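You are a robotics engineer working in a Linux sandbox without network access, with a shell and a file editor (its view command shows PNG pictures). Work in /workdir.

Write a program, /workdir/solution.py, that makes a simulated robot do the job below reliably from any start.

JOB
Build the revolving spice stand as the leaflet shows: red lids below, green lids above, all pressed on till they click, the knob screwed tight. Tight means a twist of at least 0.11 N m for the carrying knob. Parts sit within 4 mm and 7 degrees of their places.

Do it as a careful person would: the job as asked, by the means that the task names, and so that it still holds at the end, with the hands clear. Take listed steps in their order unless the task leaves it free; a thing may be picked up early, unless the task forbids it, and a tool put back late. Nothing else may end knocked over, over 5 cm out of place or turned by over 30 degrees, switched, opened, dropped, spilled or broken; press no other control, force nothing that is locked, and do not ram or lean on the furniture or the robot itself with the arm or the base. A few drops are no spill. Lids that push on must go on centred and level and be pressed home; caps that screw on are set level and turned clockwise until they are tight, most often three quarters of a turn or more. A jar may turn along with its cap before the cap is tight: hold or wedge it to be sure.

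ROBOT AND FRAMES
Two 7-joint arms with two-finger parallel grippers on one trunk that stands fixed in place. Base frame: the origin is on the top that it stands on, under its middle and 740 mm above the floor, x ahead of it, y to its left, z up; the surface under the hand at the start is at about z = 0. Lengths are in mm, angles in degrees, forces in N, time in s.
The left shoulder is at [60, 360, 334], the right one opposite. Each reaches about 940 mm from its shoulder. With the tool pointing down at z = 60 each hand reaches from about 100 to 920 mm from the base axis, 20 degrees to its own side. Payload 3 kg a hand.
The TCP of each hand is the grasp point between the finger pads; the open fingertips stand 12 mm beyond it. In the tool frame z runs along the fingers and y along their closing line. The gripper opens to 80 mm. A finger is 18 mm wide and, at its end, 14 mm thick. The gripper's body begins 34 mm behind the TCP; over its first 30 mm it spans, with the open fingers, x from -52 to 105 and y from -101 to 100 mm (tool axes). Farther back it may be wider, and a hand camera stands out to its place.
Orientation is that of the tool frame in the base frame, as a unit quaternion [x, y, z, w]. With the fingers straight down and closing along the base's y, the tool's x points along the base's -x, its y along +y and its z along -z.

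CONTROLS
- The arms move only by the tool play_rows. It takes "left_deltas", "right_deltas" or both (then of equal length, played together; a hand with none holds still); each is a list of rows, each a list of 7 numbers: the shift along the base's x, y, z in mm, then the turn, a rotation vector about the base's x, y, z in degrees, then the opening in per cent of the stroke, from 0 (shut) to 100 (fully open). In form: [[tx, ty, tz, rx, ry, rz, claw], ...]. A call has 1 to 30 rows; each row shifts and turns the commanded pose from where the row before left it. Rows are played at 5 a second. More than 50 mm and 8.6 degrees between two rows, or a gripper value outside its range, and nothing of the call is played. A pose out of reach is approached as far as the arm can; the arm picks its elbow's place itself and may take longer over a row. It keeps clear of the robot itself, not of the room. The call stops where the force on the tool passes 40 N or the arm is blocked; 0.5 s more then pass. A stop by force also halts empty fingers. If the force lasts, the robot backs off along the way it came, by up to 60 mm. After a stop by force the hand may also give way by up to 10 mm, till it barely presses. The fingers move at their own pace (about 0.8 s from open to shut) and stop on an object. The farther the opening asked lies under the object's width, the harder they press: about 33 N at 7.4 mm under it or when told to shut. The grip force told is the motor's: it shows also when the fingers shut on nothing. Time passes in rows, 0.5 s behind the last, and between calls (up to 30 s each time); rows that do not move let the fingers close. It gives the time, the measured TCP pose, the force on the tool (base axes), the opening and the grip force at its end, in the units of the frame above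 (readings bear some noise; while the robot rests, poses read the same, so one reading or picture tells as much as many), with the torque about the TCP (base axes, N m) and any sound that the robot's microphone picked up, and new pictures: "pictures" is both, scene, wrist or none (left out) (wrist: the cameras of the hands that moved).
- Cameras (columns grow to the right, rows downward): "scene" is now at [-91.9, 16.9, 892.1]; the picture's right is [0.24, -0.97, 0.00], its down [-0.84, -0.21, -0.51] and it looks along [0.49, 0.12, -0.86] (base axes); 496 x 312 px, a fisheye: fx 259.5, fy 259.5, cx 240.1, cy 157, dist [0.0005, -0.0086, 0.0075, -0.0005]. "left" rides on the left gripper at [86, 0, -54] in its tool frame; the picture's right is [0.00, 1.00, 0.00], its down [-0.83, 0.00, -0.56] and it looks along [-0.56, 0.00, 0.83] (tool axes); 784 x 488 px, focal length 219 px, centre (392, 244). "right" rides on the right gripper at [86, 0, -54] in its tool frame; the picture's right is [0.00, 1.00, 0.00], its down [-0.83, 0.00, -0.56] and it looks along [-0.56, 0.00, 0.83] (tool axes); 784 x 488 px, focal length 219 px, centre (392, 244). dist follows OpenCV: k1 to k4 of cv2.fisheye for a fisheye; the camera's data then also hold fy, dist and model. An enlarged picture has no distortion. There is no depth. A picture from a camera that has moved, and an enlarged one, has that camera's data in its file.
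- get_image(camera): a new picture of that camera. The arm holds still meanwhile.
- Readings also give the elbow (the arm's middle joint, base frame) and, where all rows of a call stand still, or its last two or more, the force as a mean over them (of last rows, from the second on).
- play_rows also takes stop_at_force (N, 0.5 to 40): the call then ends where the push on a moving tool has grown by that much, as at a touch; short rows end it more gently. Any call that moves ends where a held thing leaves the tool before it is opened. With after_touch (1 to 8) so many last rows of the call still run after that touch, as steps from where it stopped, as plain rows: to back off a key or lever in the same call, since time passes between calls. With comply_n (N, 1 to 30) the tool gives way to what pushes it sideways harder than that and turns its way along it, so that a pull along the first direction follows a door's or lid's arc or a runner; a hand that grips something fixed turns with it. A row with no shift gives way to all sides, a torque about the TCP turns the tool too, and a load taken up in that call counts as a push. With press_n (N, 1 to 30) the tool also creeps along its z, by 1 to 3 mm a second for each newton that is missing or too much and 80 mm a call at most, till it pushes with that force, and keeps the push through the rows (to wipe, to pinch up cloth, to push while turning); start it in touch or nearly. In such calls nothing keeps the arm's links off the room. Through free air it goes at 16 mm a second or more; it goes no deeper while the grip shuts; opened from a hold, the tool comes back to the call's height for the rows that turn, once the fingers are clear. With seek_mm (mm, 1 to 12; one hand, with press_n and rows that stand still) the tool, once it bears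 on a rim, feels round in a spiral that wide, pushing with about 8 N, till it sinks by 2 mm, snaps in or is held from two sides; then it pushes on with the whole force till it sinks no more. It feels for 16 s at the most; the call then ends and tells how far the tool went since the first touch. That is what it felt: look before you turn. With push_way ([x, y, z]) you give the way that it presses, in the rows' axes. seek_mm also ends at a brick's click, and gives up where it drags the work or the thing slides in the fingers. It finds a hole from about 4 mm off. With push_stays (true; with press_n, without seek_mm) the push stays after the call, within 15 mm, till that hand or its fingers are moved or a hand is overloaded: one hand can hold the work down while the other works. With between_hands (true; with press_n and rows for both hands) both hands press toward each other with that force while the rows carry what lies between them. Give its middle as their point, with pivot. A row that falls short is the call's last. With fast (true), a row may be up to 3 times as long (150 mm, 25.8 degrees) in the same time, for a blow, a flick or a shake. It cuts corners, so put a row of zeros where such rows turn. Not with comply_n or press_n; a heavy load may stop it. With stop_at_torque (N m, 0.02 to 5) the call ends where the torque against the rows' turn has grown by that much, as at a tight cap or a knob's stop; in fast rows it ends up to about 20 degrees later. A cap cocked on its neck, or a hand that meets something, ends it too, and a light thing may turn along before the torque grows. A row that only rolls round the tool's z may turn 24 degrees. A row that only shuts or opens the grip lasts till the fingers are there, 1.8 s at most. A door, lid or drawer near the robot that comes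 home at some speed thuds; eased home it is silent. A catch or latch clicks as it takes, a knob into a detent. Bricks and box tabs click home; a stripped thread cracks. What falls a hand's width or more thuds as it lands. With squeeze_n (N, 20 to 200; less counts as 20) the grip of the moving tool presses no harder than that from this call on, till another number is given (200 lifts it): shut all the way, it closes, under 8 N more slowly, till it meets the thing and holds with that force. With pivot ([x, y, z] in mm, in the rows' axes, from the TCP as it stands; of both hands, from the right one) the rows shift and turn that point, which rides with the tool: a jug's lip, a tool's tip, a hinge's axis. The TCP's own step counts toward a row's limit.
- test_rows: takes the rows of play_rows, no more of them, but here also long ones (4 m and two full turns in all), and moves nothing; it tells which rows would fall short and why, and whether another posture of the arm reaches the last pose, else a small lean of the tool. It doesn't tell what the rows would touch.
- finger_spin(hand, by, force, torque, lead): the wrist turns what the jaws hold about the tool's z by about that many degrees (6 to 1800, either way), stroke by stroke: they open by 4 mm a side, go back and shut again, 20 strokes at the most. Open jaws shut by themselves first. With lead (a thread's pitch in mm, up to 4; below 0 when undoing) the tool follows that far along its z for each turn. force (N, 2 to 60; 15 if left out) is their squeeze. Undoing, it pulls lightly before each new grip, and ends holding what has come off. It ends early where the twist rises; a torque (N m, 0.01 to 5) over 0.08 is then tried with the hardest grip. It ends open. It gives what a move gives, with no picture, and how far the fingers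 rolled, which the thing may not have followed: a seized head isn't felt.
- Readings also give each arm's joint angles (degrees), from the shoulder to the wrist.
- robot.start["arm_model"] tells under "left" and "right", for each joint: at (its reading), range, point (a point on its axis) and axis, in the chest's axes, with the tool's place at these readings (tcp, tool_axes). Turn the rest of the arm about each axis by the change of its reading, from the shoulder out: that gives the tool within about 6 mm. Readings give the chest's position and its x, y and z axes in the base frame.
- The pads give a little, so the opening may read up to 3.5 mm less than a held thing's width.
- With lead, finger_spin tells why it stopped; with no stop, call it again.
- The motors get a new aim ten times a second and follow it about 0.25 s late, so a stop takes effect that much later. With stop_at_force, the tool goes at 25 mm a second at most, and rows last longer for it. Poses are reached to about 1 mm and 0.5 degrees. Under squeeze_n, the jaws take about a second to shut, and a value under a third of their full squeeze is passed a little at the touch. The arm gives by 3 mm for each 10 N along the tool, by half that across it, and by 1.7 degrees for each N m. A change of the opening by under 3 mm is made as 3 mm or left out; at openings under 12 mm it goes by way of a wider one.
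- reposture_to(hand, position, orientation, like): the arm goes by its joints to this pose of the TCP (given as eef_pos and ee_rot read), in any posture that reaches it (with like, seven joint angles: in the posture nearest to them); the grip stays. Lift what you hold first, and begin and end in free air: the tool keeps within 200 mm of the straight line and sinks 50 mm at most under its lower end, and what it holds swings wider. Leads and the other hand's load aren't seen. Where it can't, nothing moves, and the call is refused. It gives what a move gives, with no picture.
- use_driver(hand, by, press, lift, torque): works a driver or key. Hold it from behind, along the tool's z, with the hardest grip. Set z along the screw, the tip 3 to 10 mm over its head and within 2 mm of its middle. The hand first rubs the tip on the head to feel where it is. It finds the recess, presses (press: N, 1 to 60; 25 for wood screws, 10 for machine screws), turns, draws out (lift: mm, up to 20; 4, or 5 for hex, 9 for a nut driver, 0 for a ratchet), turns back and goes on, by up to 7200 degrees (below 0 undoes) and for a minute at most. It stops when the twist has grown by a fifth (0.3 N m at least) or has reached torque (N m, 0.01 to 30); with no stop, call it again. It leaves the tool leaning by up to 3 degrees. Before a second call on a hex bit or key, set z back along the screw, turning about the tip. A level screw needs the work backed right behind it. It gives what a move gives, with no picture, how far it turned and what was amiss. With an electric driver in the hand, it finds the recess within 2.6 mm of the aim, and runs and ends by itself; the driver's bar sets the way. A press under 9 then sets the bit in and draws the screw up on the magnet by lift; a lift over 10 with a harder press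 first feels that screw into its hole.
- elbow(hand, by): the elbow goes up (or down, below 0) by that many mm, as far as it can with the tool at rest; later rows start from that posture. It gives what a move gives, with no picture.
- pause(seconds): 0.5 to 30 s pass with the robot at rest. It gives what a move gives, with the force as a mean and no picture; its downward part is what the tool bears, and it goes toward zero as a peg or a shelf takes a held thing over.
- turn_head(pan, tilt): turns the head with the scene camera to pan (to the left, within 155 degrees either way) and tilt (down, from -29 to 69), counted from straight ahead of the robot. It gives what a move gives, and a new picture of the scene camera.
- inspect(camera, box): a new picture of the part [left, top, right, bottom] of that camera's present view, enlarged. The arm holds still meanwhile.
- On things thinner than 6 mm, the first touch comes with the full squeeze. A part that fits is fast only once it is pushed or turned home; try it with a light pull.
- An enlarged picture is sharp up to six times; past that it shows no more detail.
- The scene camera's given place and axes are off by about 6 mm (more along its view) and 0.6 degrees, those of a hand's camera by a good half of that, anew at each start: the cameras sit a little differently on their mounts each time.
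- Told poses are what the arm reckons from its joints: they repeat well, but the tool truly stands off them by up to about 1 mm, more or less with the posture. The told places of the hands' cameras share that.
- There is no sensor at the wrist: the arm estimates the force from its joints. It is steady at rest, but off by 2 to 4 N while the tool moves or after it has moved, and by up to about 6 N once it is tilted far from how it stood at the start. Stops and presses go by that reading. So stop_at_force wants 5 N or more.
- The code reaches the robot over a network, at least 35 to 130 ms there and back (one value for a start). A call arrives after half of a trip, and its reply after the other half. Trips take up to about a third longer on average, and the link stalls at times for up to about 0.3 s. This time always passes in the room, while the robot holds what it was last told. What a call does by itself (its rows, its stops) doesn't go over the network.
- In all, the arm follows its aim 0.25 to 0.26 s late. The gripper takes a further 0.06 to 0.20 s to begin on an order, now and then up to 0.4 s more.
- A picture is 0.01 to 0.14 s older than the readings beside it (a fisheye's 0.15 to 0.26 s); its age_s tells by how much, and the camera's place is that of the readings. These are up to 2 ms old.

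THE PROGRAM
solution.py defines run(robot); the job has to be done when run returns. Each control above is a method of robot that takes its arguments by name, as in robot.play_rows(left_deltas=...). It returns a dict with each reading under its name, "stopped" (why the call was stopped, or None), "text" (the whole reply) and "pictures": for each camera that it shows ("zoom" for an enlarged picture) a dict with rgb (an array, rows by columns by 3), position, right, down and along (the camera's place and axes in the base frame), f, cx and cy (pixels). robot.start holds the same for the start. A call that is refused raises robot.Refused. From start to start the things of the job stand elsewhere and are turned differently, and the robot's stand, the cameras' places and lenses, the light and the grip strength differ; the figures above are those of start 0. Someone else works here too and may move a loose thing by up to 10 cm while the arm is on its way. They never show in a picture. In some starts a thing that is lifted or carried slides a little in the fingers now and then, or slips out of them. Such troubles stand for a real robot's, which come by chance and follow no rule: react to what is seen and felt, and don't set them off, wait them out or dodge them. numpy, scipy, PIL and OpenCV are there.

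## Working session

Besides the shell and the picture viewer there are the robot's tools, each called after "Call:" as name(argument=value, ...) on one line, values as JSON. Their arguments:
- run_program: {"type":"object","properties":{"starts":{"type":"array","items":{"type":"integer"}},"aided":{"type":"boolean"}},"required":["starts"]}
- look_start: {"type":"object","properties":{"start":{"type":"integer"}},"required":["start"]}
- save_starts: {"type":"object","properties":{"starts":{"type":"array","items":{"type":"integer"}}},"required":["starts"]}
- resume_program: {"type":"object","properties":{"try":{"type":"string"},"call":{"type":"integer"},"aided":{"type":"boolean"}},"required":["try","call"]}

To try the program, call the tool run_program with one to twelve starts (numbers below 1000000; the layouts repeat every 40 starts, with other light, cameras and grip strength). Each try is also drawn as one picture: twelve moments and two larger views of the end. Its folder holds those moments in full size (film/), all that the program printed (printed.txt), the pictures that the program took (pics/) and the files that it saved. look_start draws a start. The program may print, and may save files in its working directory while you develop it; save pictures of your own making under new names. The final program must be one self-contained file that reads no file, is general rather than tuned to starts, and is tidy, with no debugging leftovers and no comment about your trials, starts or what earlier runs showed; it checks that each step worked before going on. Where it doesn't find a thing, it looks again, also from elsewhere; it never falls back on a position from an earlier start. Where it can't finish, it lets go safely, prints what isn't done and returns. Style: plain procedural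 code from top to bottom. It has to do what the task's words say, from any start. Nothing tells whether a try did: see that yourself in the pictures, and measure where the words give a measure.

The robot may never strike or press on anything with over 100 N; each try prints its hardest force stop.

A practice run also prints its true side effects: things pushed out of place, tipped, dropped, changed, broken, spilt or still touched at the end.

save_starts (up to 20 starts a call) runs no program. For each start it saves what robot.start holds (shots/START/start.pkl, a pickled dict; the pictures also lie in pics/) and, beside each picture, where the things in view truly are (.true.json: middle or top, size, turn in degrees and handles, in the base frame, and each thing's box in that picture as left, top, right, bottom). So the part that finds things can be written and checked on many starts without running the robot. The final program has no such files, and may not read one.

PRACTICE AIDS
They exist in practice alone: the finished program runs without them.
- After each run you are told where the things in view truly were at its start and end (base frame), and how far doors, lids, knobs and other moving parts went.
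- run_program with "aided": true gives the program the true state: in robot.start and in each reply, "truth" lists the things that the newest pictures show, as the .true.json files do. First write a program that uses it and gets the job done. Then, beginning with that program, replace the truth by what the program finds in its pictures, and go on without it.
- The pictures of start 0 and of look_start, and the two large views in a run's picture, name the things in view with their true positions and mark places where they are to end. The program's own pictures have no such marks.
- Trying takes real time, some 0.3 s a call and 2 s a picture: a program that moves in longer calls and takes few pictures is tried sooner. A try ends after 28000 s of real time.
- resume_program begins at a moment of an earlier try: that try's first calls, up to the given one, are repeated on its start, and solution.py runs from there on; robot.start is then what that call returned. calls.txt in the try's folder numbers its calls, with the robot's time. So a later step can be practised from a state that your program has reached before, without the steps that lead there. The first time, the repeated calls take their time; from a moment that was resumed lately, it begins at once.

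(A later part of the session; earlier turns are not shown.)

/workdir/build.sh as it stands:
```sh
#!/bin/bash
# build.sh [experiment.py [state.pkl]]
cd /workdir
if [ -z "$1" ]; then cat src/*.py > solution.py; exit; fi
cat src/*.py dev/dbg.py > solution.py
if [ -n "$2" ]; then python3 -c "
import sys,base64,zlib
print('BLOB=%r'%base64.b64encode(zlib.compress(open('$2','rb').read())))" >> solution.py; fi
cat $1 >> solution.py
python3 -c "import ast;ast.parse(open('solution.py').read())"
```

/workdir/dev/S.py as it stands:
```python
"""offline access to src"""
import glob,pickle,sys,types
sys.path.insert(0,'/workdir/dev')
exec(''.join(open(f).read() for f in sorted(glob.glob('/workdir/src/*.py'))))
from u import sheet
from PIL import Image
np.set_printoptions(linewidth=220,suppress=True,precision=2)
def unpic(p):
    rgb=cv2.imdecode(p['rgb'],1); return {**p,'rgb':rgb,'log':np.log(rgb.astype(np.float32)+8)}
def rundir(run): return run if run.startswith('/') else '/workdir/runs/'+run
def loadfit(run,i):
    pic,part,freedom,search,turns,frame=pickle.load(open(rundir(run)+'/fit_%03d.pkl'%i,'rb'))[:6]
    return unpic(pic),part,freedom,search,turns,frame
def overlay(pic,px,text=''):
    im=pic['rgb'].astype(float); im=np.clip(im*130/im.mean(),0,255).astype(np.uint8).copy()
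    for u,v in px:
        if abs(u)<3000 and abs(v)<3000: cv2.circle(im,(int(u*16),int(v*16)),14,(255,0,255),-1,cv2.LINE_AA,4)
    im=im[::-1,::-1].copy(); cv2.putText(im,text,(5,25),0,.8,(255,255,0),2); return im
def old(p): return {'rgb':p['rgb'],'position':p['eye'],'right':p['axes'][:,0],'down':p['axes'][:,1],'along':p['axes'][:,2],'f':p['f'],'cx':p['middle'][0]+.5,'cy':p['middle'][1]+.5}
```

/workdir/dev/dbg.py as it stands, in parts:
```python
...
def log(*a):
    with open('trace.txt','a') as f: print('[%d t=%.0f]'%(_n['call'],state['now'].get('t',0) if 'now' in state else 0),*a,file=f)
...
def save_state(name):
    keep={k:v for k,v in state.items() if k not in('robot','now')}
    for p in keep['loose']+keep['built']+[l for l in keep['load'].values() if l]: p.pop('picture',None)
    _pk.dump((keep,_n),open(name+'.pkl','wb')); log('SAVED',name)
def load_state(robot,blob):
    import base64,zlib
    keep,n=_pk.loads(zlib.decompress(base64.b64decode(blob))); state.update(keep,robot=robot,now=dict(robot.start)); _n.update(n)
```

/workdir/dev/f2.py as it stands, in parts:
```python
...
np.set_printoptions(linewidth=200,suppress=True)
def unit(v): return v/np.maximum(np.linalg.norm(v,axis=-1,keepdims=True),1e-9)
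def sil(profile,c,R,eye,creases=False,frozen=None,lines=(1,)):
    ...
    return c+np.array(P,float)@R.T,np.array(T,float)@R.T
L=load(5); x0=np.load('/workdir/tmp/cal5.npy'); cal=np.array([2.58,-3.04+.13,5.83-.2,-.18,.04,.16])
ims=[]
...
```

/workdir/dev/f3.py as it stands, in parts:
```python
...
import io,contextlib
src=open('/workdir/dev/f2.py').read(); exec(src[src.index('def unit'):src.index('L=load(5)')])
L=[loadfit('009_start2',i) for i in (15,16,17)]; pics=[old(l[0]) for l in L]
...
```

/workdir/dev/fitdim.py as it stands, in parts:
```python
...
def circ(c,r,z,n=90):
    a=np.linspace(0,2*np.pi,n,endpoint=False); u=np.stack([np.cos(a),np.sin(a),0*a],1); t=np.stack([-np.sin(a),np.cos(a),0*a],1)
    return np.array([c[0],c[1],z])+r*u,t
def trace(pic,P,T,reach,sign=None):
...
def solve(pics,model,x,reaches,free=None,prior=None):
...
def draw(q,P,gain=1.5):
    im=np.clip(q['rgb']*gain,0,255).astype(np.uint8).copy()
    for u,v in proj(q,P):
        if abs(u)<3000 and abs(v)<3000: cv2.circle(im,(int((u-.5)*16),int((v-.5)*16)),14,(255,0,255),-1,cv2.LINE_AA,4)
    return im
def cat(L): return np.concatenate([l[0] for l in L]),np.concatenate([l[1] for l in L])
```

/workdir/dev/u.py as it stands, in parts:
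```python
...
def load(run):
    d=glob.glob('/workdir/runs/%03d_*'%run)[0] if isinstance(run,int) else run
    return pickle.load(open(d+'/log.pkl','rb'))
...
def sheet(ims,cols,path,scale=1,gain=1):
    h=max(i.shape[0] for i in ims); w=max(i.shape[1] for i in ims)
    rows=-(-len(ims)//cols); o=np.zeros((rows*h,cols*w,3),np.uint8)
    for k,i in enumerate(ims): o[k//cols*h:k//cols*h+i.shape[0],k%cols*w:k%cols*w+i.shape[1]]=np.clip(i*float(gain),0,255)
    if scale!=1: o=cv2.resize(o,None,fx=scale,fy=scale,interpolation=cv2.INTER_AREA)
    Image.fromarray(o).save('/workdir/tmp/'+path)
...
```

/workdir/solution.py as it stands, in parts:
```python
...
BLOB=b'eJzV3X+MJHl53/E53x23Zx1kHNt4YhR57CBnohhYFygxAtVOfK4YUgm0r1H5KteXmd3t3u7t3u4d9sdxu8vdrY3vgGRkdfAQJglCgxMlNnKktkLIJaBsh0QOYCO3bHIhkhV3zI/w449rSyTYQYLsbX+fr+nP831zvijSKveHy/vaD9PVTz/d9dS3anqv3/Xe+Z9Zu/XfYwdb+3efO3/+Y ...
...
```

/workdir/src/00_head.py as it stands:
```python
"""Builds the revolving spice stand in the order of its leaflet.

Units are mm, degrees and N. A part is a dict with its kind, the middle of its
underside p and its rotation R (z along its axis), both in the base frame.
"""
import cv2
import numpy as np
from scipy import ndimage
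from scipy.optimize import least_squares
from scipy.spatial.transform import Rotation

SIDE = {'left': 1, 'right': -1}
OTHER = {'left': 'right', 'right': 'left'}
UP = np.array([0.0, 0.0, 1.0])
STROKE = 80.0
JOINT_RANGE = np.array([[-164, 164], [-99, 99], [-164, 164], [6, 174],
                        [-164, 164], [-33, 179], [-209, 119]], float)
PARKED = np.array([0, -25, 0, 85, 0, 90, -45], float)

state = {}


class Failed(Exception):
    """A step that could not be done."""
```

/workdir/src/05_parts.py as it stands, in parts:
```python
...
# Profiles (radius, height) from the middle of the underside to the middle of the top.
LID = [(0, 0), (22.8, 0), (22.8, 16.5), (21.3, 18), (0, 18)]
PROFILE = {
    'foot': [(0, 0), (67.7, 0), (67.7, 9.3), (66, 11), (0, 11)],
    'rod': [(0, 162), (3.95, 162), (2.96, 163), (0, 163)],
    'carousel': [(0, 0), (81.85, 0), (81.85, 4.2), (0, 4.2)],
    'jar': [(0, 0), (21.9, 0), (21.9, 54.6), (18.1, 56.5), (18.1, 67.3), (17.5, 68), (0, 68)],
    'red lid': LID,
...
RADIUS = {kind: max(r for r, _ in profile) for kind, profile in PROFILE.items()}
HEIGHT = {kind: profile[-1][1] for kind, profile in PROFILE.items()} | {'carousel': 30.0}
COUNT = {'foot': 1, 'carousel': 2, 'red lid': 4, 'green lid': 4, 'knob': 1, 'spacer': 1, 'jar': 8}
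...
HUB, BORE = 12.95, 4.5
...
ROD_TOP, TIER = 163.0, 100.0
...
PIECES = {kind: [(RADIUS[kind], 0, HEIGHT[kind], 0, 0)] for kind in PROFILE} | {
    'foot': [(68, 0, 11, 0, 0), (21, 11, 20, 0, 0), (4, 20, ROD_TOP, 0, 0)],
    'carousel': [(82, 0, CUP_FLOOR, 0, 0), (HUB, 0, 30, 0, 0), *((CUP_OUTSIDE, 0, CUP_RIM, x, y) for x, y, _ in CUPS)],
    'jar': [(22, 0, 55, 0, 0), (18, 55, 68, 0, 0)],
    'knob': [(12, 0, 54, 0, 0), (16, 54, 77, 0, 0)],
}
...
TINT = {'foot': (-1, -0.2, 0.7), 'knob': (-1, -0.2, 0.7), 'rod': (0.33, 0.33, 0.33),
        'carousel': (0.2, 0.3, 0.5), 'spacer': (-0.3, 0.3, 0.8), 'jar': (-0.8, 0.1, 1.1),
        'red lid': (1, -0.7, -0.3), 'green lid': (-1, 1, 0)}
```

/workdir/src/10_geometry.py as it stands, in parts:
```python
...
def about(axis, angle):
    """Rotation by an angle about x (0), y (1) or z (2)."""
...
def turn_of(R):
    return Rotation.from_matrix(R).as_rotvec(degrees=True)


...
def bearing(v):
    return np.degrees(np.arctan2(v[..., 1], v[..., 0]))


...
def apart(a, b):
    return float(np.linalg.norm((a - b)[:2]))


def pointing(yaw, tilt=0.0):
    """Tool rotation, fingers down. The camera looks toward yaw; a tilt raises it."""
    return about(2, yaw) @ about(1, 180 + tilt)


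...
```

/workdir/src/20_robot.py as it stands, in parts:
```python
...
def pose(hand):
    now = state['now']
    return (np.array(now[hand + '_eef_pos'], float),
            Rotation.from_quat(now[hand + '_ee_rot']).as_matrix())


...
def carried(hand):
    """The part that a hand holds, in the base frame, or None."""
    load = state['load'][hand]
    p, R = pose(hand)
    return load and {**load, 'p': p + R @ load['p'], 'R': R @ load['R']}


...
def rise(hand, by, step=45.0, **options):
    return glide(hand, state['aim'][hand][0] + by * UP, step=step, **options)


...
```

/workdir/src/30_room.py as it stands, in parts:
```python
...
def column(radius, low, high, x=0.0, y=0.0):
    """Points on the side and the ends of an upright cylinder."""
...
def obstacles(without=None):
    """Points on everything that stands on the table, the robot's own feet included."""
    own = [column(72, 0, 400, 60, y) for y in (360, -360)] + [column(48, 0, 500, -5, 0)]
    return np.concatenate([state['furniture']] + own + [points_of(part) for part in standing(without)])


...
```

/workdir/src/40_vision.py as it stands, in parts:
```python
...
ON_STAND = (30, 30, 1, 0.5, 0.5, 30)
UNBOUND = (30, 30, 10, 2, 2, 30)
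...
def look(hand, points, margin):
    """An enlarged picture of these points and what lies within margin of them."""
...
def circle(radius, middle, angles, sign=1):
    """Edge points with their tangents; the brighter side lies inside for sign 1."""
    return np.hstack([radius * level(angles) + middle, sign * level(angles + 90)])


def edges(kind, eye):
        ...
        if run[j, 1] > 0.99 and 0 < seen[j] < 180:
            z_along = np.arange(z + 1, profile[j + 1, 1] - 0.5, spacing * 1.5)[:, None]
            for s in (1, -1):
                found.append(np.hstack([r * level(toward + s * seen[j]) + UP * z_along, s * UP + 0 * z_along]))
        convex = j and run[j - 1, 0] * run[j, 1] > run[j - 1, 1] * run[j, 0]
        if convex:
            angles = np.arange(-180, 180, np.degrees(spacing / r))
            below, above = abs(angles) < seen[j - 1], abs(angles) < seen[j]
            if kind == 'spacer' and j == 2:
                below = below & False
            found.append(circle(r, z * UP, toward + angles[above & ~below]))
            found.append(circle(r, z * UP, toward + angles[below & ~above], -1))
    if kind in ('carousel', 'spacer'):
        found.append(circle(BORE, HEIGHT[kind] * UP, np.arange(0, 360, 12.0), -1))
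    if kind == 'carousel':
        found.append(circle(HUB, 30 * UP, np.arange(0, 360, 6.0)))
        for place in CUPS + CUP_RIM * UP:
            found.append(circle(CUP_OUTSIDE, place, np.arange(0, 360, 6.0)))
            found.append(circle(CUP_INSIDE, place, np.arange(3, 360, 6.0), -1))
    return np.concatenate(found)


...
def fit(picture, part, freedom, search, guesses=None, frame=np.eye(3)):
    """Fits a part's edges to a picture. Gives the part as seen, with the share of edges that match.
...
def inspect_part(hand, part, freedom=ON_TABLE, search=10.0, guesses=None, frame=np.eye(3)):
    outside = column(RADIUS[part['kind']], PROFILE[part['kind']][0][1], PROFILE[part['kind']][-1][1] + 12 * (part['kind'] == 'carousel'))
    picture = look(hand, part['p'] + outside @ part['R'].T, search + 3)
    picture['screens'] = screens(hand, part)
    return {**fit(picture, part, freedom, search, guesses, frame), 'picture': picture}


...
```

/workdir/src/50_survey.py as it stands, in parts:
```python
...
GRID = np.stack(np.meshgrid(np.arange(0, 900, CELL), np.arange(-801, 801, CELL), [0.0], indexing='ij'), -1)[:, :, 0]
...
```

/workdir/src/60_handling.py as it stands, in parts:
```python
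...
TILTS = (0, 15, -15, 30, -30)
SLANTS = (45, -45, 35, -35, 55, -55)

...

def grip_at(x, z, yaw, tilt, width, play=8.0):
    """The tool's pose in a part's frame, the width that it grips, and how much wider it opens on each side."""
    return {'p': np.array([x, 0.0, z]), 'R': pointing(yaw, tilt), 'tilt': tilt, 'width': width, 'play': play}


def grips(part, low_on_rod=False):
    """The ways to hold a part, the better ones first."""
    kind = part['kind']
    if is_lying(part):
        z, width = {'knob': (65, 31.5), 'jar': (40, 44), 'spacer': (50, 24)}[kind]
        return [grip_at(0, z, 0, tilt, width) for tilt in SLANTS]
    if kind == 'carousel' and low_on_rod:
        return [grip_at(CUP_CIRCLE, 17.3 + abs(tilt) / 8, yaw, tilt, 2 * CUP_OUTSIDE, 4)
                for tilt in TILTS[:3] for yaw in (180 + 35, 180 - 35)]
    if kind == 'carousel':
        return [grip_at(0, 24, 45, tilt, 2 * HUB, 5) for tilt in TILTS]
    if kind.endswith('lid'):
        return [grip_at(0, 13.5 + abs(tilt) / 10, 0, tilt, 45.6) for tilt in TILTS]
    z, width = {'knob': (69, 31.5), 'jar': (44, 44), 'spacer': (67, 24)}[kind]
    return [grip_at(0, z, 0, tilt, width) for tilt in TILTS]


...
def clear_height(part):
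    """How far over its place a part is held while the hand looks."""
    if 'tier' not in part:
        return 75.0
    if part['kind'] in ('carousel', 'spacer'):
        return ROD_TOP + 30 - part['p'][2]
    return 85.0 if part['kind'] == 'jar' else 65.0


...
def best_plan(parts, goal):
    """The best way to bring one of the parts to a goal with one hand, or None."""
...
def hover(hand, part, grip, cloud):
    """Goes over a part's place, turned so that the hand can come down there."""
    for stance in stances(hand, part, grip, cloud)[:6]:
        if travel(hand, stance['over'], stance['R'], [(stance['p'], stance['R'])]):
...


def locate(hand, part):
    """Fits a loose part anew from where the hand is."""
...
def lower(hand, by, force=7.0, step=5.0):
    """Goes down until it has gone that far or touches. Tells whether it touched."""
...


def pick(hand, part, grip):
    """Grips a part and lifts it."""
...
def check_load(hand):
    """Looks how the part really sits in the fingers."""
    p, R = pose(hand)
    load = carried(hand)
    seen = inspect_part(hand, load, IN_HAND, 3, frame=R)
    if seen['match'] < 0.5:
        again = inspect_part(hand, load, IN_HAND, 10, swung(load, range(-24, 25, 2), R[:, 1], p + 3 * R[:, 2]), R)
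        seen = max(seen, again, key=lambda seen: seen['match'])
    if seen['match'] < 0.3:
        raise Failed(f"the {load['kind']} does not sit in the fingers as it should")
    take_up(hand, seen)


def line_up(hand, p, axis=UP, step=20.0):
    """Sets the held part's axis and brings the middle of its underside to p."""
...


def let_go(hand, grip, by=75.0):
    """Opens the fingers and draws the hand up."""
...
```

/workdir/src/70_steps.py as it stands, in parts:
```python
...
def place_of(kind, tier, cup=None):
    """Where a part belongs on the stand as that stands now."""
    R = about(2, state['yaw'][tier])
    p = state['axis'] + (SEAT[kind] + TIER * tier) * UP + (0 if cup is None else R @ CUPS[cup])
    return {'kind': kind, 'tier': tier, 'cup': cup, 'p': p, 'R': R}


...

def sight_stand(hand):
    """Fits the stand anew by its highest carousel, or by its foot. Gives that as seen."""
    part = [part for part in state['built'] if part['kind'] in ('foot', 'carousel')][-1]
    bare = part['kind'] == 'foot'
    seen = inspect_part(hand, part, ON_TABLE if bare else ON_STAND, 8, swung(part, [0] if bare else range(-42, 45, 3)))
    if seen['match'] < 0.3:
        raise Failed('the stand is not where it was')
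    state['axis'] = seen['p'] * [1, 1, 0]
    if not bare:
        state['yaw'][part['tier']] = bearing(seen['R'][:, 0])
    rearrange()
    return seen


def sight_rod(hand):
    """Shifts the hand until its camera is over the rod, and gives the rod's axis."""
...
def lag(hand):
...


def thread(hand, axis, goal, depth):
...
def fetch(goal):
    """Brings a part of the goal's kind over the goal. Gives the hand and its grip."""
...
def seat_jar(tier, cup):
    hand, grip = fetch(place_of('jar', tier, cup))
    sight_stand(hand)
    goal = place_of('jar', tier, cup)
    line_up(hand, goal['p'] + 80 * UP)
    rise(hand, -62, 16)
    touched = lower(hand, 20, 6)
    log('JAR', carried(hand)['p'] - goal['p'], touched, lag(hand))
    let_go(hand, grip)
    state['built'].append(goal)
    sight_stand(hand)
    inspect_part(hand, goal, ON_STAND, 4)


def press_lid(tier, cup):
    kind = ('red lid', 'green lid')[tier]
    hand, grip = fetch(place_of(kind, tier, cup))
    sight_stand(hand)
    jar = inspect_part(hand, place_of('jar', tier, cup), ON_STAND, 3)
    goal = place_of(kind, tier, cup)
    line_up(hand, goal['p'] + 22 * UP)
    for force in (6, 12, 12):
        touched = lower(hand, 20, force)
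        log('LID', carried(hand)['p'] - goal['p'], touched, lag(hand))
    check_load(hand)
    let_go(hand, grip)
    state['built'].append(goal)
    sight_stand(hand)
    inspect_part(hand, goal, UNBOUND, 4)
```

View /workdir/tmp/a.png

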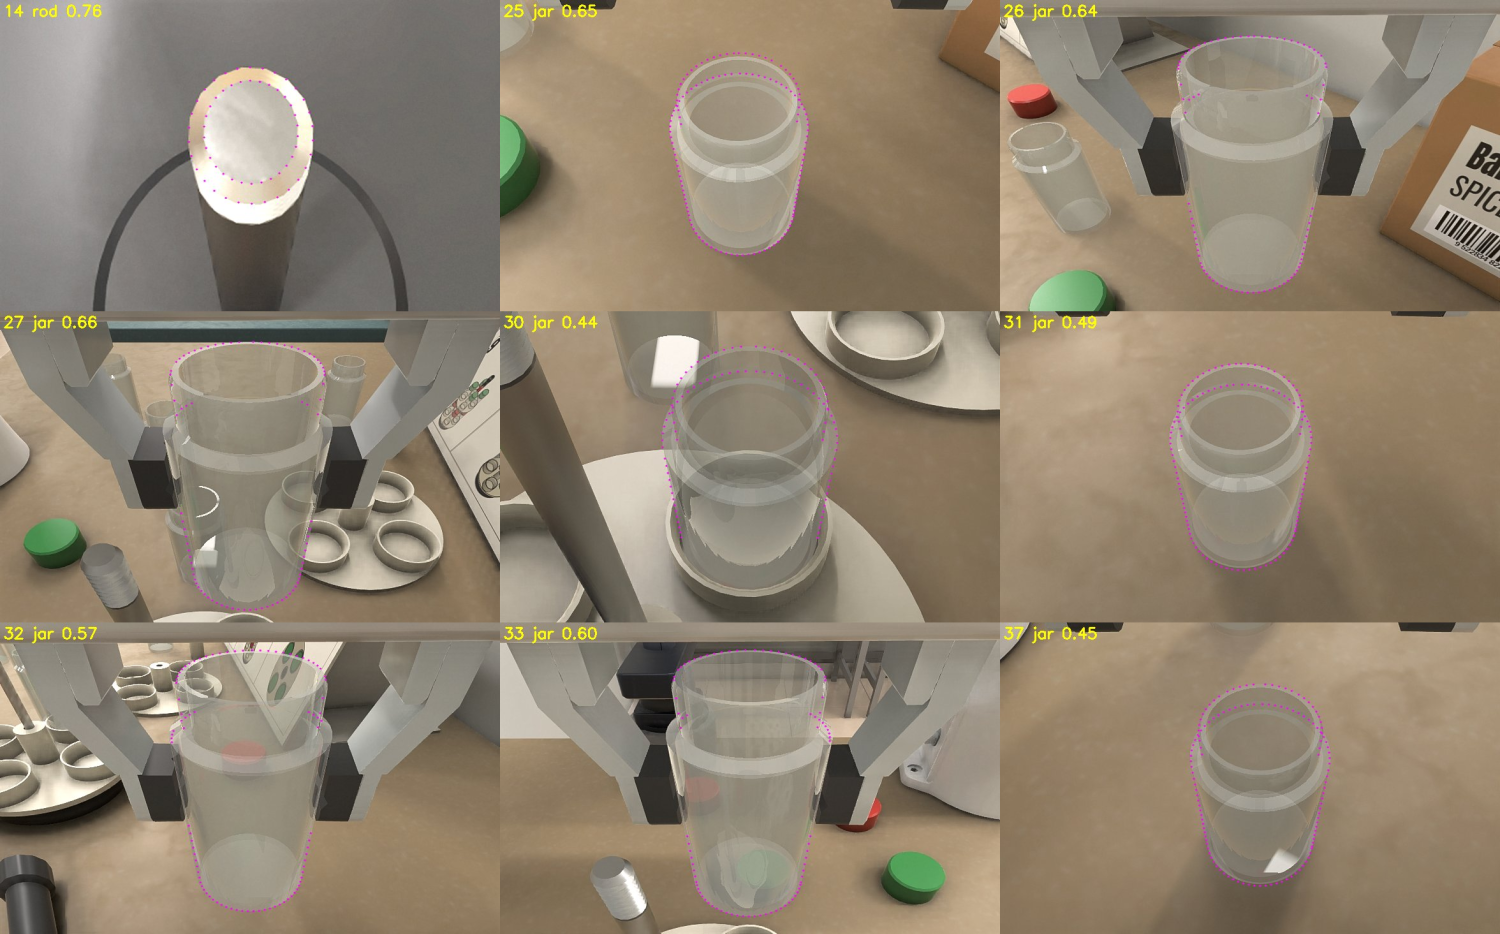

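```bash
cd /workdir; cat > dev/f4.py <<'E'
import S
from S import loadfit,old,fit,bearing
from fitdim import *
src=open('/workdir/dev/f2.py').read(); exec(src[src.index('def unit'):src.index('L=load(5)')])
I=np.eye(3); ims=[]
ids=(25,31,37,30,26,32)
L=[loadfit('016_start2',i) for i in ids]; pics=[old(l[0]) for l in L]; S_=[fit(*l) for l in L]
n=len(ids)
def jar(x,p,i):
    c=x[8+3*i:11+3*i]; e=p['position']-c
    a=sil([(0,0),(x[0],0),(x[0],x[1]),(0,x[1])],c,I,p['position'],frozen=[1])
    out=[a,circ(c,x[4],c[2]+x[5]),circ(c,x[6],c[2]+x[5])]
    for r,z in ((x[0],x[1]),(x[2],x[3])):
        b=circ(c,r,c[2]+z); m=((b[0]-c)[:,:2]@unit(e[:2]))>0; out.append((b[0][m],b[1][m]))
    return (p,*cat(out),None)
x=[21.9,54,18,56,18,68,16.3,0]
for s in S_: x+=list(s['p'])
x=np.array(x); x[10]=x[13]=x[16]=0; x[19]=24.2
free=[8+3*i+k for i in range(n) for k in (0,1)]+[22,25]
x=solve(pics,jar,x,[8,6,4],free=free); x=solve(pics,jar,x,[6,4,3],free=free+[0,1,2,3,4,5,6])
ims=[draw(*jar(x,p,i)[:2],gain=1.3)[::-1,::-1][:,150:650] for i,p in enumerate(pics)]
sheet(ims,3,'a.png',1.15)
E
cd dev; python3 f4.py | tail -2
```

```text
4 [  22.2    54.49   18.65   56.5    17.69   66.63   16.1     0.    517.15 -341.91    0.    494.06 -169.59    0.    306.45  346.3     0.    385.58  113.66   24.2   517.4  -342.14   75.53  494.6  -169.9    76.06] med 0.19
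3 [  22.21   54.49   18.66   56.48   17.69   66.61   16.1     0.    517.17 -341.9     0.    494.06 -169.57    0.    306.44  346.31    0.    385.58  113.67   24.2   517.4  -342.14   75.55  494.56 -169.94   76.09] med 0.16
```

View /workdir/tmp/a.png

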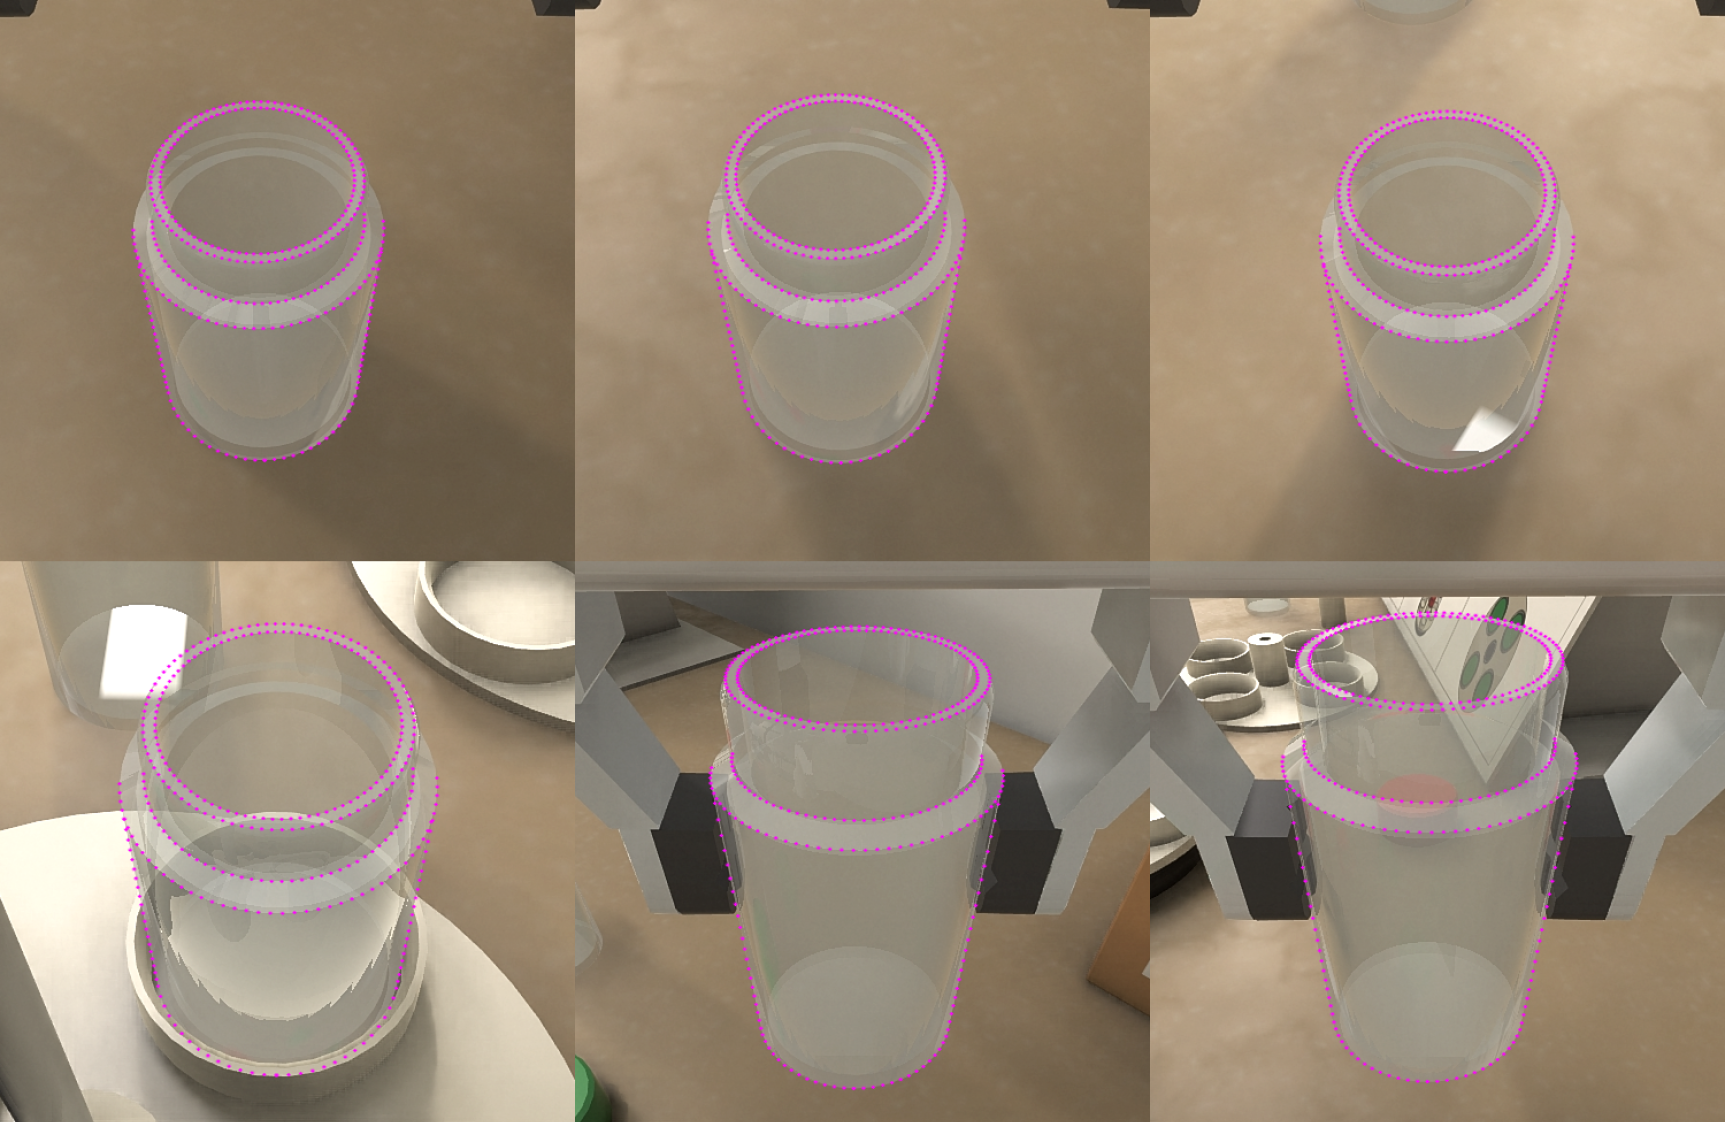

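```bash
cd /workdir/dev; sed -i 's/a=sil(\[(0,0),(x\[0\],0),/a=sil([(0,x[7]),(x[0],x[7]),/; s/free=free+\[0,1,2,3,4,5,6\]/free=free+[0,1,2,3,4,7,6]/; s/x=\[21.9,54,18,56,18,68,16.3,0\]/x=[22,56,18.5,58,17.5,68,16,1.2]/' f4.py; python3 f4.py | tail -1
```

```text
3 [  21.91   56.04   18.4    58.     17.45   68.     15.88    2.26  516.31 -342.81    0.    493.77 -170.8     0.    307.05  345.25    0.    385.59  112.45   24.2   516.55 -342.98   74.55  494.24 -171.12   75.06] med 0.16
```

```bash
cd /workdir; python3 - <<'E'
s=open('src/05_parts.py').read()
s=s.replace("[(0, 0), (21.9, 0), (21.9, 54.6), (18.1, 56.5), (18.1, 67.3), (17.5, 68), (0, 68)]","[(0, 2.2), (21.9, 2.2), (21.9, 56), (0, 56)]")
s=s.replace("| {'carousel': 30.0}","| {'carousel': 30.0, 'jar': 68.0}")
s=s.replace("'jar': [(22, 0, 55, 0, 0), (18, 55, 68, 0, 0)]","'jar': [(22, 0, 56, 0, 0), (18.4, 56, 68, 0, 0)]")
open('src/05_parts.py','w').write(s)
s=open('src/40_vision.py').read()
s=s.replace("""            if kind == 'spacer' and j == 2:
                below = below & False
""","""            if kind in ('spacer', 'jar') and j == 2:
                below, above = below & False, above & (abs(angles) < 115) if kind == 'jar' else above
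""")
s=s.replace("""    if kind == 'carousel':
        found.append(circle(HUB""","""    if kind == 'jar':
        found += [circle(17.45, 68 * UP, np.arange(0, 360, 3.0)), circle(15.9, 68 * UP, np.arange(0, 360, 3.0), -1),
                  circle(18.4, 58 * UP, toward + np.arange(-80, 80, 3.0), -1)]
    if kind == 'carousel':
        found.append(circle(HUB""")
s=s.replace("""    outside = column(RADIUS[part['kind']], PROFILE[part['kind']][0][1], PROFILE[part['kind']][-1][1] + 12 * (part['kind'] == 'carousel'))
    picture = look(hand, part['p'] + outside @ part['R'].T, search + 3)""","""    outside = np.concatenate([column(*piece) for piece in PIECES[part['kind']] if piece[0] > 4 or part['kind'] == 'rod'])
    picture = look(hand, part['p'] + outside @ part['R'].T, search + 3)""")
open('src/40_vision.py','w').write(s)
s=open('src/05_parts.py').read()
s=s.replace("""    'knob': [(12, 0, 54""","""    'rod': [(4, ROD_TOP - 2, ROD_TOP, 0, 0)],
    'knob': [(12, 0, 54""")
open('src/05_parts.py','w').write(s)
E
cat > /tmp/s.py <<'E'
import sys; sys.path.insert(0,'/workdir/dev')
from S import *
for T in ((-.8,.1,1.1),(-1.6,.2,2.2),(-1.2,.5,2.2),(-.6,.8,1.8),(.5,.7,.9)):
  TINT['jar']=T; print(T)
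  for i in (25,31,37,30,36,26,27,32,33):
    pic,part,fr,se,g,frame=loadfit('016_start2',i)
    s=fit(pic,part,fr,se,g,frame); f=fit(pic,{**part,'p':part['p']+frame@[0,30,0]},fr,se,None,frame)
    print('  ',i,'%.2f %.2f'%(s['match'],f['match']),s['p'],turn_of(s['R']@part['R'].T)@frame)
E
python3 /tmp/s.py
```

```text
(-0.8, 0.1, 1.1)
   25 0.93 0.08 [ 516.3  -342.84    0.04] [-0. -0.  0.]
   31 0.94 0.07 [ 493.75 -170.89    0.12] [-0.   -0.    0.27]
   37 0.93 0.09 [307.08 345.18   0.09] [ 0.    0.   -0.23]
   30 0.81 0.07 [385.59 112.5   23.99] [-0.09  0.   -0.09]
   36 0.86 0.03 [312.97  91.78  24.2 ] [-0.01 -0.02 -0.21]
   26 0.83 0.10 [ 516.59 -342.98   74.54] [ 0.23 -0.19  0.01]
   27 0.82 0.08 [386.28 112.29 107.71] [-0.07 -0.34 -0.  ]
   32 0.73 0.10 [ 494.06 -171.11   75.06] [-0.25 -0.13  0.  ]
   33 0.82 0.10 [312.15  91.31 109.5 ] [-0.38  0.3   0.01]
(-1.6, 0.2, 2.2)
   25 0.97 0.10 [ 516.29 -342.84    0.04] [-0.   -0.    0.01]
   31 0.98 0.10 [ 493.75 -170.9     0.12] [-0.   -0.    0.27]
   37 0.97 0.11 [307.08 345.18   0.09] [ 0.    0.   -0.25]
   30 0.88 0.13 [385.6  112.52  23.98] [-0.08 -0.   -0.06]
   36 0.92 0.06 [312.95  91.78  24.19] [-0.01  0.   -0.28]
   26 0.93 0.13 [ 516.59 -342.98   74.54] [ 0.23 -0.19  0.01]
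   27 0.86 0.12 [386.28 112.3  107.71] [-0.06 -0.34 -0.  ]
   32 0.82 0.14 [ 494.06 -171.11   75.06] [-0.25 -0.13  0.  ]
   33 0.85 0.13 [312.11  91.35 109.49] [-0.36  0.3   0.01]
(-1.2, 0.5, 2.2)
   25 0.98 0.10 [ 516.31 -342.82    0.01] [-0. -0.  0.]
   31 0.98 0.09 [ 493.75 -170.88    0.11] [-0.   -0.    0.23]
   37 0.96 0.11 [307.08 345.19   0.08] [ 0.    0.   -0.19]
   30 0.88 0.12 [385.6  112.55  23.96] [-0.06  0.   -0.09]
   36 0.92 0.06 [312.91  91.77  24.19] [-0.02  0.03 -0.2 ]
   26 0.94 0.12 [ 516.6  -342.97   74.54] [ 0.23 -0.19  0.01]
   27 0.84 0.13 [386.27 112.33 107.7 ] [-0.07 -0.35 -0.  ]
   32 0.80 0.16 [ 494.08 -171.09   75.06] [-0.24 -0.14  0.  ]
   33 0.48 0.20 [309.38  92.14 108.76] [ 0.04 -0.17  0.01]
(-0.6, 0.8, 1.8)
   25 0.98 0.11 [ 516.32 -342.81   -0.  ] [-0. -0. -0.]
   31 0.98 0.10 [ 493.75 -170.88    0.1 ] [-0.   -0.    0.16]
   37 0.95 0.12 [307.07 345.2    0.06] [ 0.    0.   -0.07]
   30 0.88 0.13 [385.59 112.57  23.96] [-0.05  0.   -0.17]
   36 0.92 0.08 [312.89  91.77  24.17] [-0.03  0.03 -0.13]
   26 0.94 0.14 [ 516.6  -342.96   74.54] [ 0.22 -0.19  0.01]
   27 0.84 0.13 [386.27 112.36 107.7 ] [-0.07 -0.37 -0.  ]
   32 0.79 0.17 [ 494.09 -171.08   75.06] [-0.24 -0.15  0.  ]
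   33 0.47 0.18 [308.15  92.43 108.43] [ 0.15 -0.34  0.02]
(0.5, 0.7, 0.9)
   25 0.97 0.10 [ 516.32 -342.81   -0.02] [-0.   -0.   -0.01]
   31 0.97 0.10 [ 493.76 -170.86    0.08] [-0.   -0.    0.12]
   37 0.93 0.11 [307.06 345.21   0.05] [0.   0.   0.13]
   30 0.87 0.12 [385.58 112.59  23.95] [-0.04  0.02 -0.17]
   36 0.90 0.07 [312.85  91.76  24.16] [-0.04  0.06 -0.02]
   26 0.93 0.11 [ 516.61 -342.95   74.53] [ 0.22 -0.2   0.01]
   27 0.81 0.11 [386.27 112.39 107.69] [-0.07 -0.38 -0.  ]
   32 0.75 0.15 [ 494.08 -171.08   75.06] [-0.25 -0.15  0.  ]
   33 0.85 0.16 [312.12  91.31 109.49] [-0.39  0.29  0.01]
```

```bash
cd /workdir; sed -i "s/'jar': (-0.8, 0.1, 1.1)/'jar': (-1.2, 0.15, 1.65)/" src/05_parts.py; sed -i "s/if seen\['match'\] < 0.5:/if seen['match'] < 0.6:/" src/60_handling.py
cat > dev/e8.py <<'E'
def run(robot):
    load_state(robot,BLOB)
    for cup in range(4): seat_jar(0,cup)
    save_state('jars')
    press_lid(0,0); press_lid(0,1)
E
cat > dev/tr.sh <<'E'
#!/bin/bash
# tr.sh run [pattern]
cd /workdir/runs; d=$(ls -d $1*| head -1); tail -4 $d/printed.txt; grep -v "stop_at_force': [0-9]*}.*| $" $d/trace.txt | sed 's/the force on the tool changed by as much as was asked; the commanded pose.*got/TOUCH/; s/play_rows //; s/ moved / mv /' | grep -E "${2:-.}" | cut -c1-${W:-220}
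E
chmod +x dev/tr.sh; ./build.sh dev/e8.py runs/016_start2/c1.pkl
```

```text
(no output)
```

Call:
resume_program(try="016_start2", call=130)

```text
start 2: the program ran to its end; ended at 335 s after 142 calls; force stops 0; side effects: none; picture: runs/017_start2/film.png
truly, at the start (base frame, mm): spice stand foot middle [359.0, 66.0, 81.0], turned -9.0 degrees; jar carousel middle [483.0, 268.0, 15.0], turned -89.0 degrees; spice jar middle [222.0, 469.0, 34.0], turned -95.0 degrees; spice jar middle [348.0, 210.0, 34.0], turned 175.0 degrees; spice jar middle [306.0, 346.0, 34.0], turned 166.0 degrees; spice jar middle [497.0, 461.0, 34.0], turned -19.0 degrees; jar carousel middle [659.0, -108.0, 15.0], turned -109.0 degrees; spice jar middle [493.0, -170.0, 34.0], turned -64.0 degrees; spice jar middle [333.0, -414.0, 34.0], turned 71.0 degrees; spice jar middle [516.0, -342.0, 34.0], turned 128.0 degrees; spice jar middle [450.0, -436.0, 34.0], turned 79.0 degrees; spacer tube middle [553.0, 401.0, 35.0], turned -120.0 degrees; jar lid middle [544.0, 42.0, 9.0], turned -7.0 degrees; jar lid middle [100.0, 37.0, 9.0], turned 68.0 degrees; jar lid middle [126.0, 199.0, 9.0], turned -4.0 degrees; jar lid middle [292.0, -188.0, 9.0], turned -68.0 degrees
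truly, at the end (base frame, mm): spice stand foot middle [359.0, 66.0, 81.0], turned -9.0 degrees; jar carousel middle [483.0, 268.0, 15.0], turned -89.0 degrees; spice jar middle [222.0, 469.0, 34.0], turned -95.0 degrees; spice jar middle [348.0, 210.0, 34.0], turned 175.0 degrees; spice jar middle [333.0, 20.0, 58.0], turned 152.0 degrees; spice jar middle [497.0, 461.0, 34.0], turned -19.0 degrees; jar carousel middle [359.0, 66.0, 35.0], turned -74.0 degrees; spice jar middle [313.0, 93.0, 58.0], turned 42.0 degrees; spice jar middle [407.0, 40.0, 58.0], turned -64.0 degrees; spice jar middle [386.0, 113.0, 58.0], turned 172.0 degrees; spice jar middle [450.0, -436.0, 34.0], turned 79.0 degrees; spacer tube middle [553.0, 401.0, 35.0], turned -120.0 degrees; jar lid middle [386.0, 113.0, 91.0], turned 24.0 degrees; jar lid middle [100.0, 37.0, 9.0], turned 68.0 degrees; jar lid middle [126.0, 199.0, 9.0], turned -4.0 degrees; jar lid middle [313.0, 93.0, 91.0], turned -143.0 degrees
```

```bash
cd /workdir; dev/tr.sh 017 'JAR|PLAN|SAVED'; dev/tr.sh 017 | sed -n '/SAVED jars/,$p'
```

```text
[130 t=144] PLAN jar 0 right [ 516. -348.    0.] 0 28.85077889614861
[147 t=167] JAR [ 0.28  0.77 -1.33] False 0.7000000000000028
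[151 t=170] PLAN jar 1 right [ 495. -174.    0.] 0 28.491604153582855
[168 t=195] JAR [ 0.04  0.76 -0.34] True 0.0
[172 t=198] PLAN jar 2 right [306. 345.   0.] 0 28.89329681749011
[188 t=221] JAR [ 0.58  0.84 -0.19] True 0.0
[192 t=223] PLAN jar 3 left [ 333. -417.    0.] -15 25.069901387558552
[214 t=258] JAR [ 0.3  -0.23 -0.61] False 1.4000000000000057
[218 t=261] SAVED jars
[218 t=261] PLAN red lid 0 right [546.  39.   0.] 0 29.210054729114205
[245 t=296] PLAN red lid 1 left [ 297. -195.    0.] 0 25.90092684663624
[218 t=261] SAVED jars
[218 t=261] PLAN red lid 0 right [546.  39.   0.] 0 29.210054729114205
[225 t=278] fit 50 red lid match 0.98 p [544.54  41.89  -0.79] mv [-1.46  2.89 -0.79] turn [-0.    0.    0.03]
[230 t=285] fit 51 red lid match 0.93 p [545.27  41.63  74.04] mv [ 0.18 -0.98 -0.33] turn [ 0.17 -0.27  0.  ]
[234 t=288] fit 52 red lid match 0.83 p [386.03 113.41 141.3 ] mv [-0.08  0.57 -0.26] turn [-0.19  0.04 -0.  ]
[235 t=288] fit 53 carousel match 0.88 p [359.65  66.61  19.92] mv [ 0.52 -0.16 -0.08] turn [ 0.07 -0.01 -0.04]
[236 t=288] fit 54 jar match 0.89 p [385.89 112.76  24.17] mv [-0.69 -0.65 -0.03] turn [ 0.01 -0.02 -0.05]
[238 t=291] right {'stop_at_force': 6} p [386.1, 113.6, 95.7] F [0.5, -0.2, 1.5] T [0.16, 0.09, 0.39] open 44.7 | stopped in row 4 (right hand): TOUCH
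[238 t=291] LID [0.05 0.2  6.5 ] True 0.0
[239 t=293] right {'stop_at_force': 12} p [386.7, 114.5, 92.7] F [0.9, 0.0, -0.3] T [0.14, 0.24, 0.11] open 44.9 | heard: snap / stopped in row 3 (right hand): TOUCH
[239 t=293] LID [0.65 1.1  3.5 ] True 0.0
[240 t=294] right {'stop_at_force': 12} p [386.5, 113.9, 92.9] F [2.2, 0.9, 1.8] T [0.18, 0.45, 0.14] open 44.8 | stopped in row 3 (right hand): TOUCH
[240 t=294] LID [0.47 0.55 3.71] True 0.0
[241 t=294] fit 55 red lid match 1.00 p [387.14 113.34  80.57] mv [ 0.62 -0.1  -0.66] turn [-1.21  2.05  0.34]
[244 t=296] fit 56 carousel match 0.85 p [359.39  65.53  19.91] mv [-0.26 -1.09 -0.09] turn [ 0.   -0.02 -0.25]
[245 t=296] fit 57 red lid match 0.98 p [386.58 112.31  81.2 ] mv [0.06 0.1  5.  ] turn [0.23 0.16 1.11]
[245 t=296] PLAN red lid 1 left [ 297. -195.    0.] 0 25.90092684663624
[252 t=314] fit 58 red lid match 0.97 p [ 291.12 -188.38   -0.81] mv [-5.88  6.62 -0.81] turn [ 0.   -0.   -0.32]
[257 t=321] fit 59 red lid match 1.00 p [ 290.16 -188.33   74.38] mv [ 0.16 -0.73 -0.19] turn [-0.05 -0.25 -0.  ]
[261 t=327] fit 60 red lid match 1.00 p [311.31  92.71 140.97] mv [-0.6   0.8   0.11] turn [-0.05 -0.03 -0.  ]
[262 t=327] fit 61 carousel match 0.89 p [358.17  66.02  19.88] mv [-1.22  0.49 -0.12] turn [-0.05  0.04  0.07]
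[263 t=327] fit 62 jar match 0.89 p [311.59  92.13  24.15] mv [ 0.14 -0.96 -0.05] turn [-0.07  0.   -0.12]
[265 t=330] left {'stop_at_force': 6} p [312.4, 92.4, 96.0] F [0.4, 1.7, 4.4] T [-0.29, 0.14, -0.05] open 44.5 | stopped in row 4 (left hand): TOUCH
[265 t=330] LID [ 0.34 -0.43  6.17] True 0.0
[266 t=331] left {'stop_at_force': 12} p [312.8, 92.2, 94.9] F [0.4, 1.2, 2.5] T [-0.23, 0.13, -0.01] open 44.5 | heard: snap / stopped in row 2 (left hand): TOUCH
[266 t=331] LID [ 0.71 -0.63  5.07] True 0.0
[267 t=332] left {'stop_at_force': 12} p [312.6, 92.6, 94.7] F [-1.8, 0.2, 3.8] T [-0.1, -0.13, -0.1] open 44.5 | stopped in row 2 (left hand): TOUCH
[267 t=332] LID [ 0.54 -0.28  4.87] True 0.0
[268 t=332] fit 63 red lid match 0.90 p [311.82  93.06  80.99] mv [-0.17 -0.26  0.07] turn [0.03 0.22 0.  ]
[271 t=335] fit 64 carousel match 0.86 p [358.84  66.42  19.88] mv [ 0.67  0.4  -0.12] turn [-0.04  0.08  0.84]
[272 t=335] fit 65 red lid match 0.99 p [311.56  93.4   80.96] mv [-0.17  0.6   4.76] turn [0.07 0.09 0.31]
```

```bash
cd /workdir; cat > dev/f5.py <<'E'
import S
from S import loadfit,old,fit,bearing
from fitdim import *
src=open('/workdir/dev/f2.py').read(); exec(src[src.index('def unit'):src.index('L=load(5)')])
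I=np.eye(3)
ids=(50,58,57,65)
L=[loadfit('017_start2',i) for i in ids]; pics=[old(l[0]) for l in L]; S_=[fit(*l) for l in L]
def lid(x,p,i):
    c=x[5+3*i:8+3*i]
    return (p,*sil([(0,x[4]),(x[0],x[4]),(x[0],x[1]),(x[2],x[3]),(0,x[3])],c,I,p['position'],creases=[2,3]),None)
x=[22.8,16.5,21.3,18,0]
for s in S_: x+=list(s['p'])
x=np.array(x); x[7]=x[10]=0; x[13]=x[16]=82
free=[5+3*i+k for i in range(4) for k in (0,1)]+[13,16]
x=solve(pics,lid,x,[8,6,4],free=free); x=solve(pics,lid,x,[6,4,3],free=free+[0,1,2,4])
E
cd dev; python3 f5.py | tail -1
```

```text
3 [  22.67   16.46   21.21   18.     -0.05  544.34   41.42    0.    291.28 -187.9     0.    386.61  111.84   81.81  312.01   93.38   81.67] med 0.32
```

```bash
cd /workdir; python3 - <<'E'
s=open('src/05_parts.py').read()
s=s.replace("(22.8, 0), (22.8, 16.5), (21.3, 18)","(22.67, 0), (22.67, 16.5), (21.2, 18)").replace("76.2","82.0")
open('src/05_parts.py','w').write(s)
s=open('src/60_handling.py').read()
s=s.replace("SLANTS = (45, -45, 35, -35, 55, -55)","SLANTS = (45, 52, 59, 40)")
s=s.replace("""        return [grip_at(0, z, 0, tilt, width) for tilt in SLANTS]""","""        return [grip_at(0, z, 0, -tilt, width, back=1.5) for tilt in SLANTS]""")
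s=s.replace('''def grip_at(x, z, yaw, tilt, width, play=8.0):''','''def grip_at(x, z, yaw, tilt, width, play=8.0, back=0.0):''')
s=s.replace('''    return {'p': np.array([x, 0.0, z]), 'R': pointing(yaw, tilt), 'tilt\'''','''    R = pointing(yaw, tilt)
    return {'p': [x, 0, z] - back * R[:, 2], 'R': R, 'tilt\'''')
s=s.replace("else 65.0","else 60.0")
open('src/60_handling.py','w').write(s)
s=open('src/70_steps.py').read()
a=s.index('def press_lid')
s=s[:a]+'''def press_lid(tier, cup):
    kind = ('red lid', 'green lid')[tier]
    hand, grip = fetch(place_of(kind, tier, cup))
    sight_stand(hand)
    jar = inspect_part(hand, place_of('jar', tier, cup), ON_STAND, 3)
    goal = place_of(kind, tier, cup)
    line_up(hand, jar['p'] + 73 * UP)
    for force in (6, 12, 20, 28):
        touched = lower(hand, 20, force)
        log('LID', carried(hand)['p'] - goal['p'], touched, lag(hand))
        if 'snap' in state['now']['text']:
            break
    let_go(hand, grip)
    state['built'].append(goal)
    sight_stand(hand)
    inspect_part(hand, goal, UNBOUND, 4)


def slide_on(kind, tier):
    goal = place_of(kind, tier)
    hand, grip = fetch(goal)
    sight_stand(hand)
    axis = sight_rod(hand)
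    check_load(hand)
    line_up(hand, axis + (ROD_TOP + 4) * UP)
    thread(hand, axis, goal, ROD_TOP - 29 - grip['p'][2] if kind == 'spacer' else goal['p'][2] - 1)
    if kind == 'carousel':
        state['yaw'][tier] = bearing(carried(hand)['R'][:, 0])
    let_go(hand, grip)
    state['built'].append(place_of(kind, tier))
    sight_stand(hand)
    inspect_part(hand, place_of(kind, tier), UNBOUND, 4)


def free_spots(part):
    """Places on the table with room all round, the handiest first."""
    cloud = obstacles(part)
    spots = GRID[50:215:8, 60:475:8].reshape(-1, 3)
    room = cKDTree(cloud[:, :2]).query(spots[:, :2])[0]
    merit = np.minimum(room, 110) - 0.1 * np.linalg.norm(spots - state['axis'], axis=1)
    chosen = []
    for i in np.argsort(-merit):
        if room[i] > RADIUS[part['kind']] + 25 and len(chosen) < 12 and all(apart(spots[i], c) > 70 for c in chosen):
            chosen.append(spots[i])
    return chosen


def set_aside(part):
    """Stands a part upright on a free spot."""
    for spot in free_spots(part):
        goal = {'kind': part['kind'], 'p': spot, 'R': np.eye(3)}
        plan = best_plan([part], goal)
        if plan:
            break
    else:
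        raise Failed(f"the {part['kind']} is out of reach")
    hand, grip = plan['hand'], plan['grip']
    log('PLAN aside', goal['kind'], spot, hand, plan['part']['p'], grip['tilt'], plan['merit'])
    pick(hand, part, grip)
    check_load(hand)
    hover(hand, goal, grip, obstacles())
    check_load(hand)
    line_up(hand, spot + 12 * UP)
    touched = lower(hand, 14, 6)
    log('ASIDE', carried(hand)['p'] - goal['p'], touched, lag(hand))
    let_go(hand, grip)
    state['loose'].append(goal)
    locate(hand, goal)
'''
s=s.replace("line_up(hand, goal['p'] + 80 * UP)","line_up(hand, goal['p'] + 84 * UP)").replace("rise(hand, -62, 16)","rise(hand, -64, 16)").replace("lower(hand, 20, 6)\n    log('JAR'","lower(hand, 22, 6)\n    log('JAR'")
s=s.replace("""    sight_stand(hand)
    axis = sight_rod(hand)
    check_load(hand)
    inward""","""    sight_stand(hand)
    axis = sight_rod(hand)
    check_load(hand)
    inward""")
s=s.replace("""    R = about(2, state['yaw'][tier])""","""    R = about(2, state['yaw'][tier])""")
open('src/70_steps.py','w').write(s)
s=open('src/00_head.py').read()
s=s.replace("from scipy.spatial.transform","from scipy.spatial import cKDTree\nfrom scipy.spatial.transform")
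open('src/00_head.py','w').write(s)
E
cat > dev/e8.py <<'E'
def run(robot):
    load_state(robot,BLOB)
    for cup in range(4): press_lid(0,cup)
    save_state('red')
    slide_on('spacer',0); save_state('spacer')
    state['yaw'][1]=state['yaw'][0]
    slide_on('carousel',1); save_state('c2')
    for cup in range(4): seat_jar(1,cup)
    save_state('jars2')
    for cup in range(4): press_lid(1,cup)
    save_state('green')
    set_aside([p for p in state['loose'] if p['kind']=='knob'][0]); save_state('stood')
E
./build.sh dev/e8.py runs/017_start2/jars.pkl
```

```text
(no output)
```

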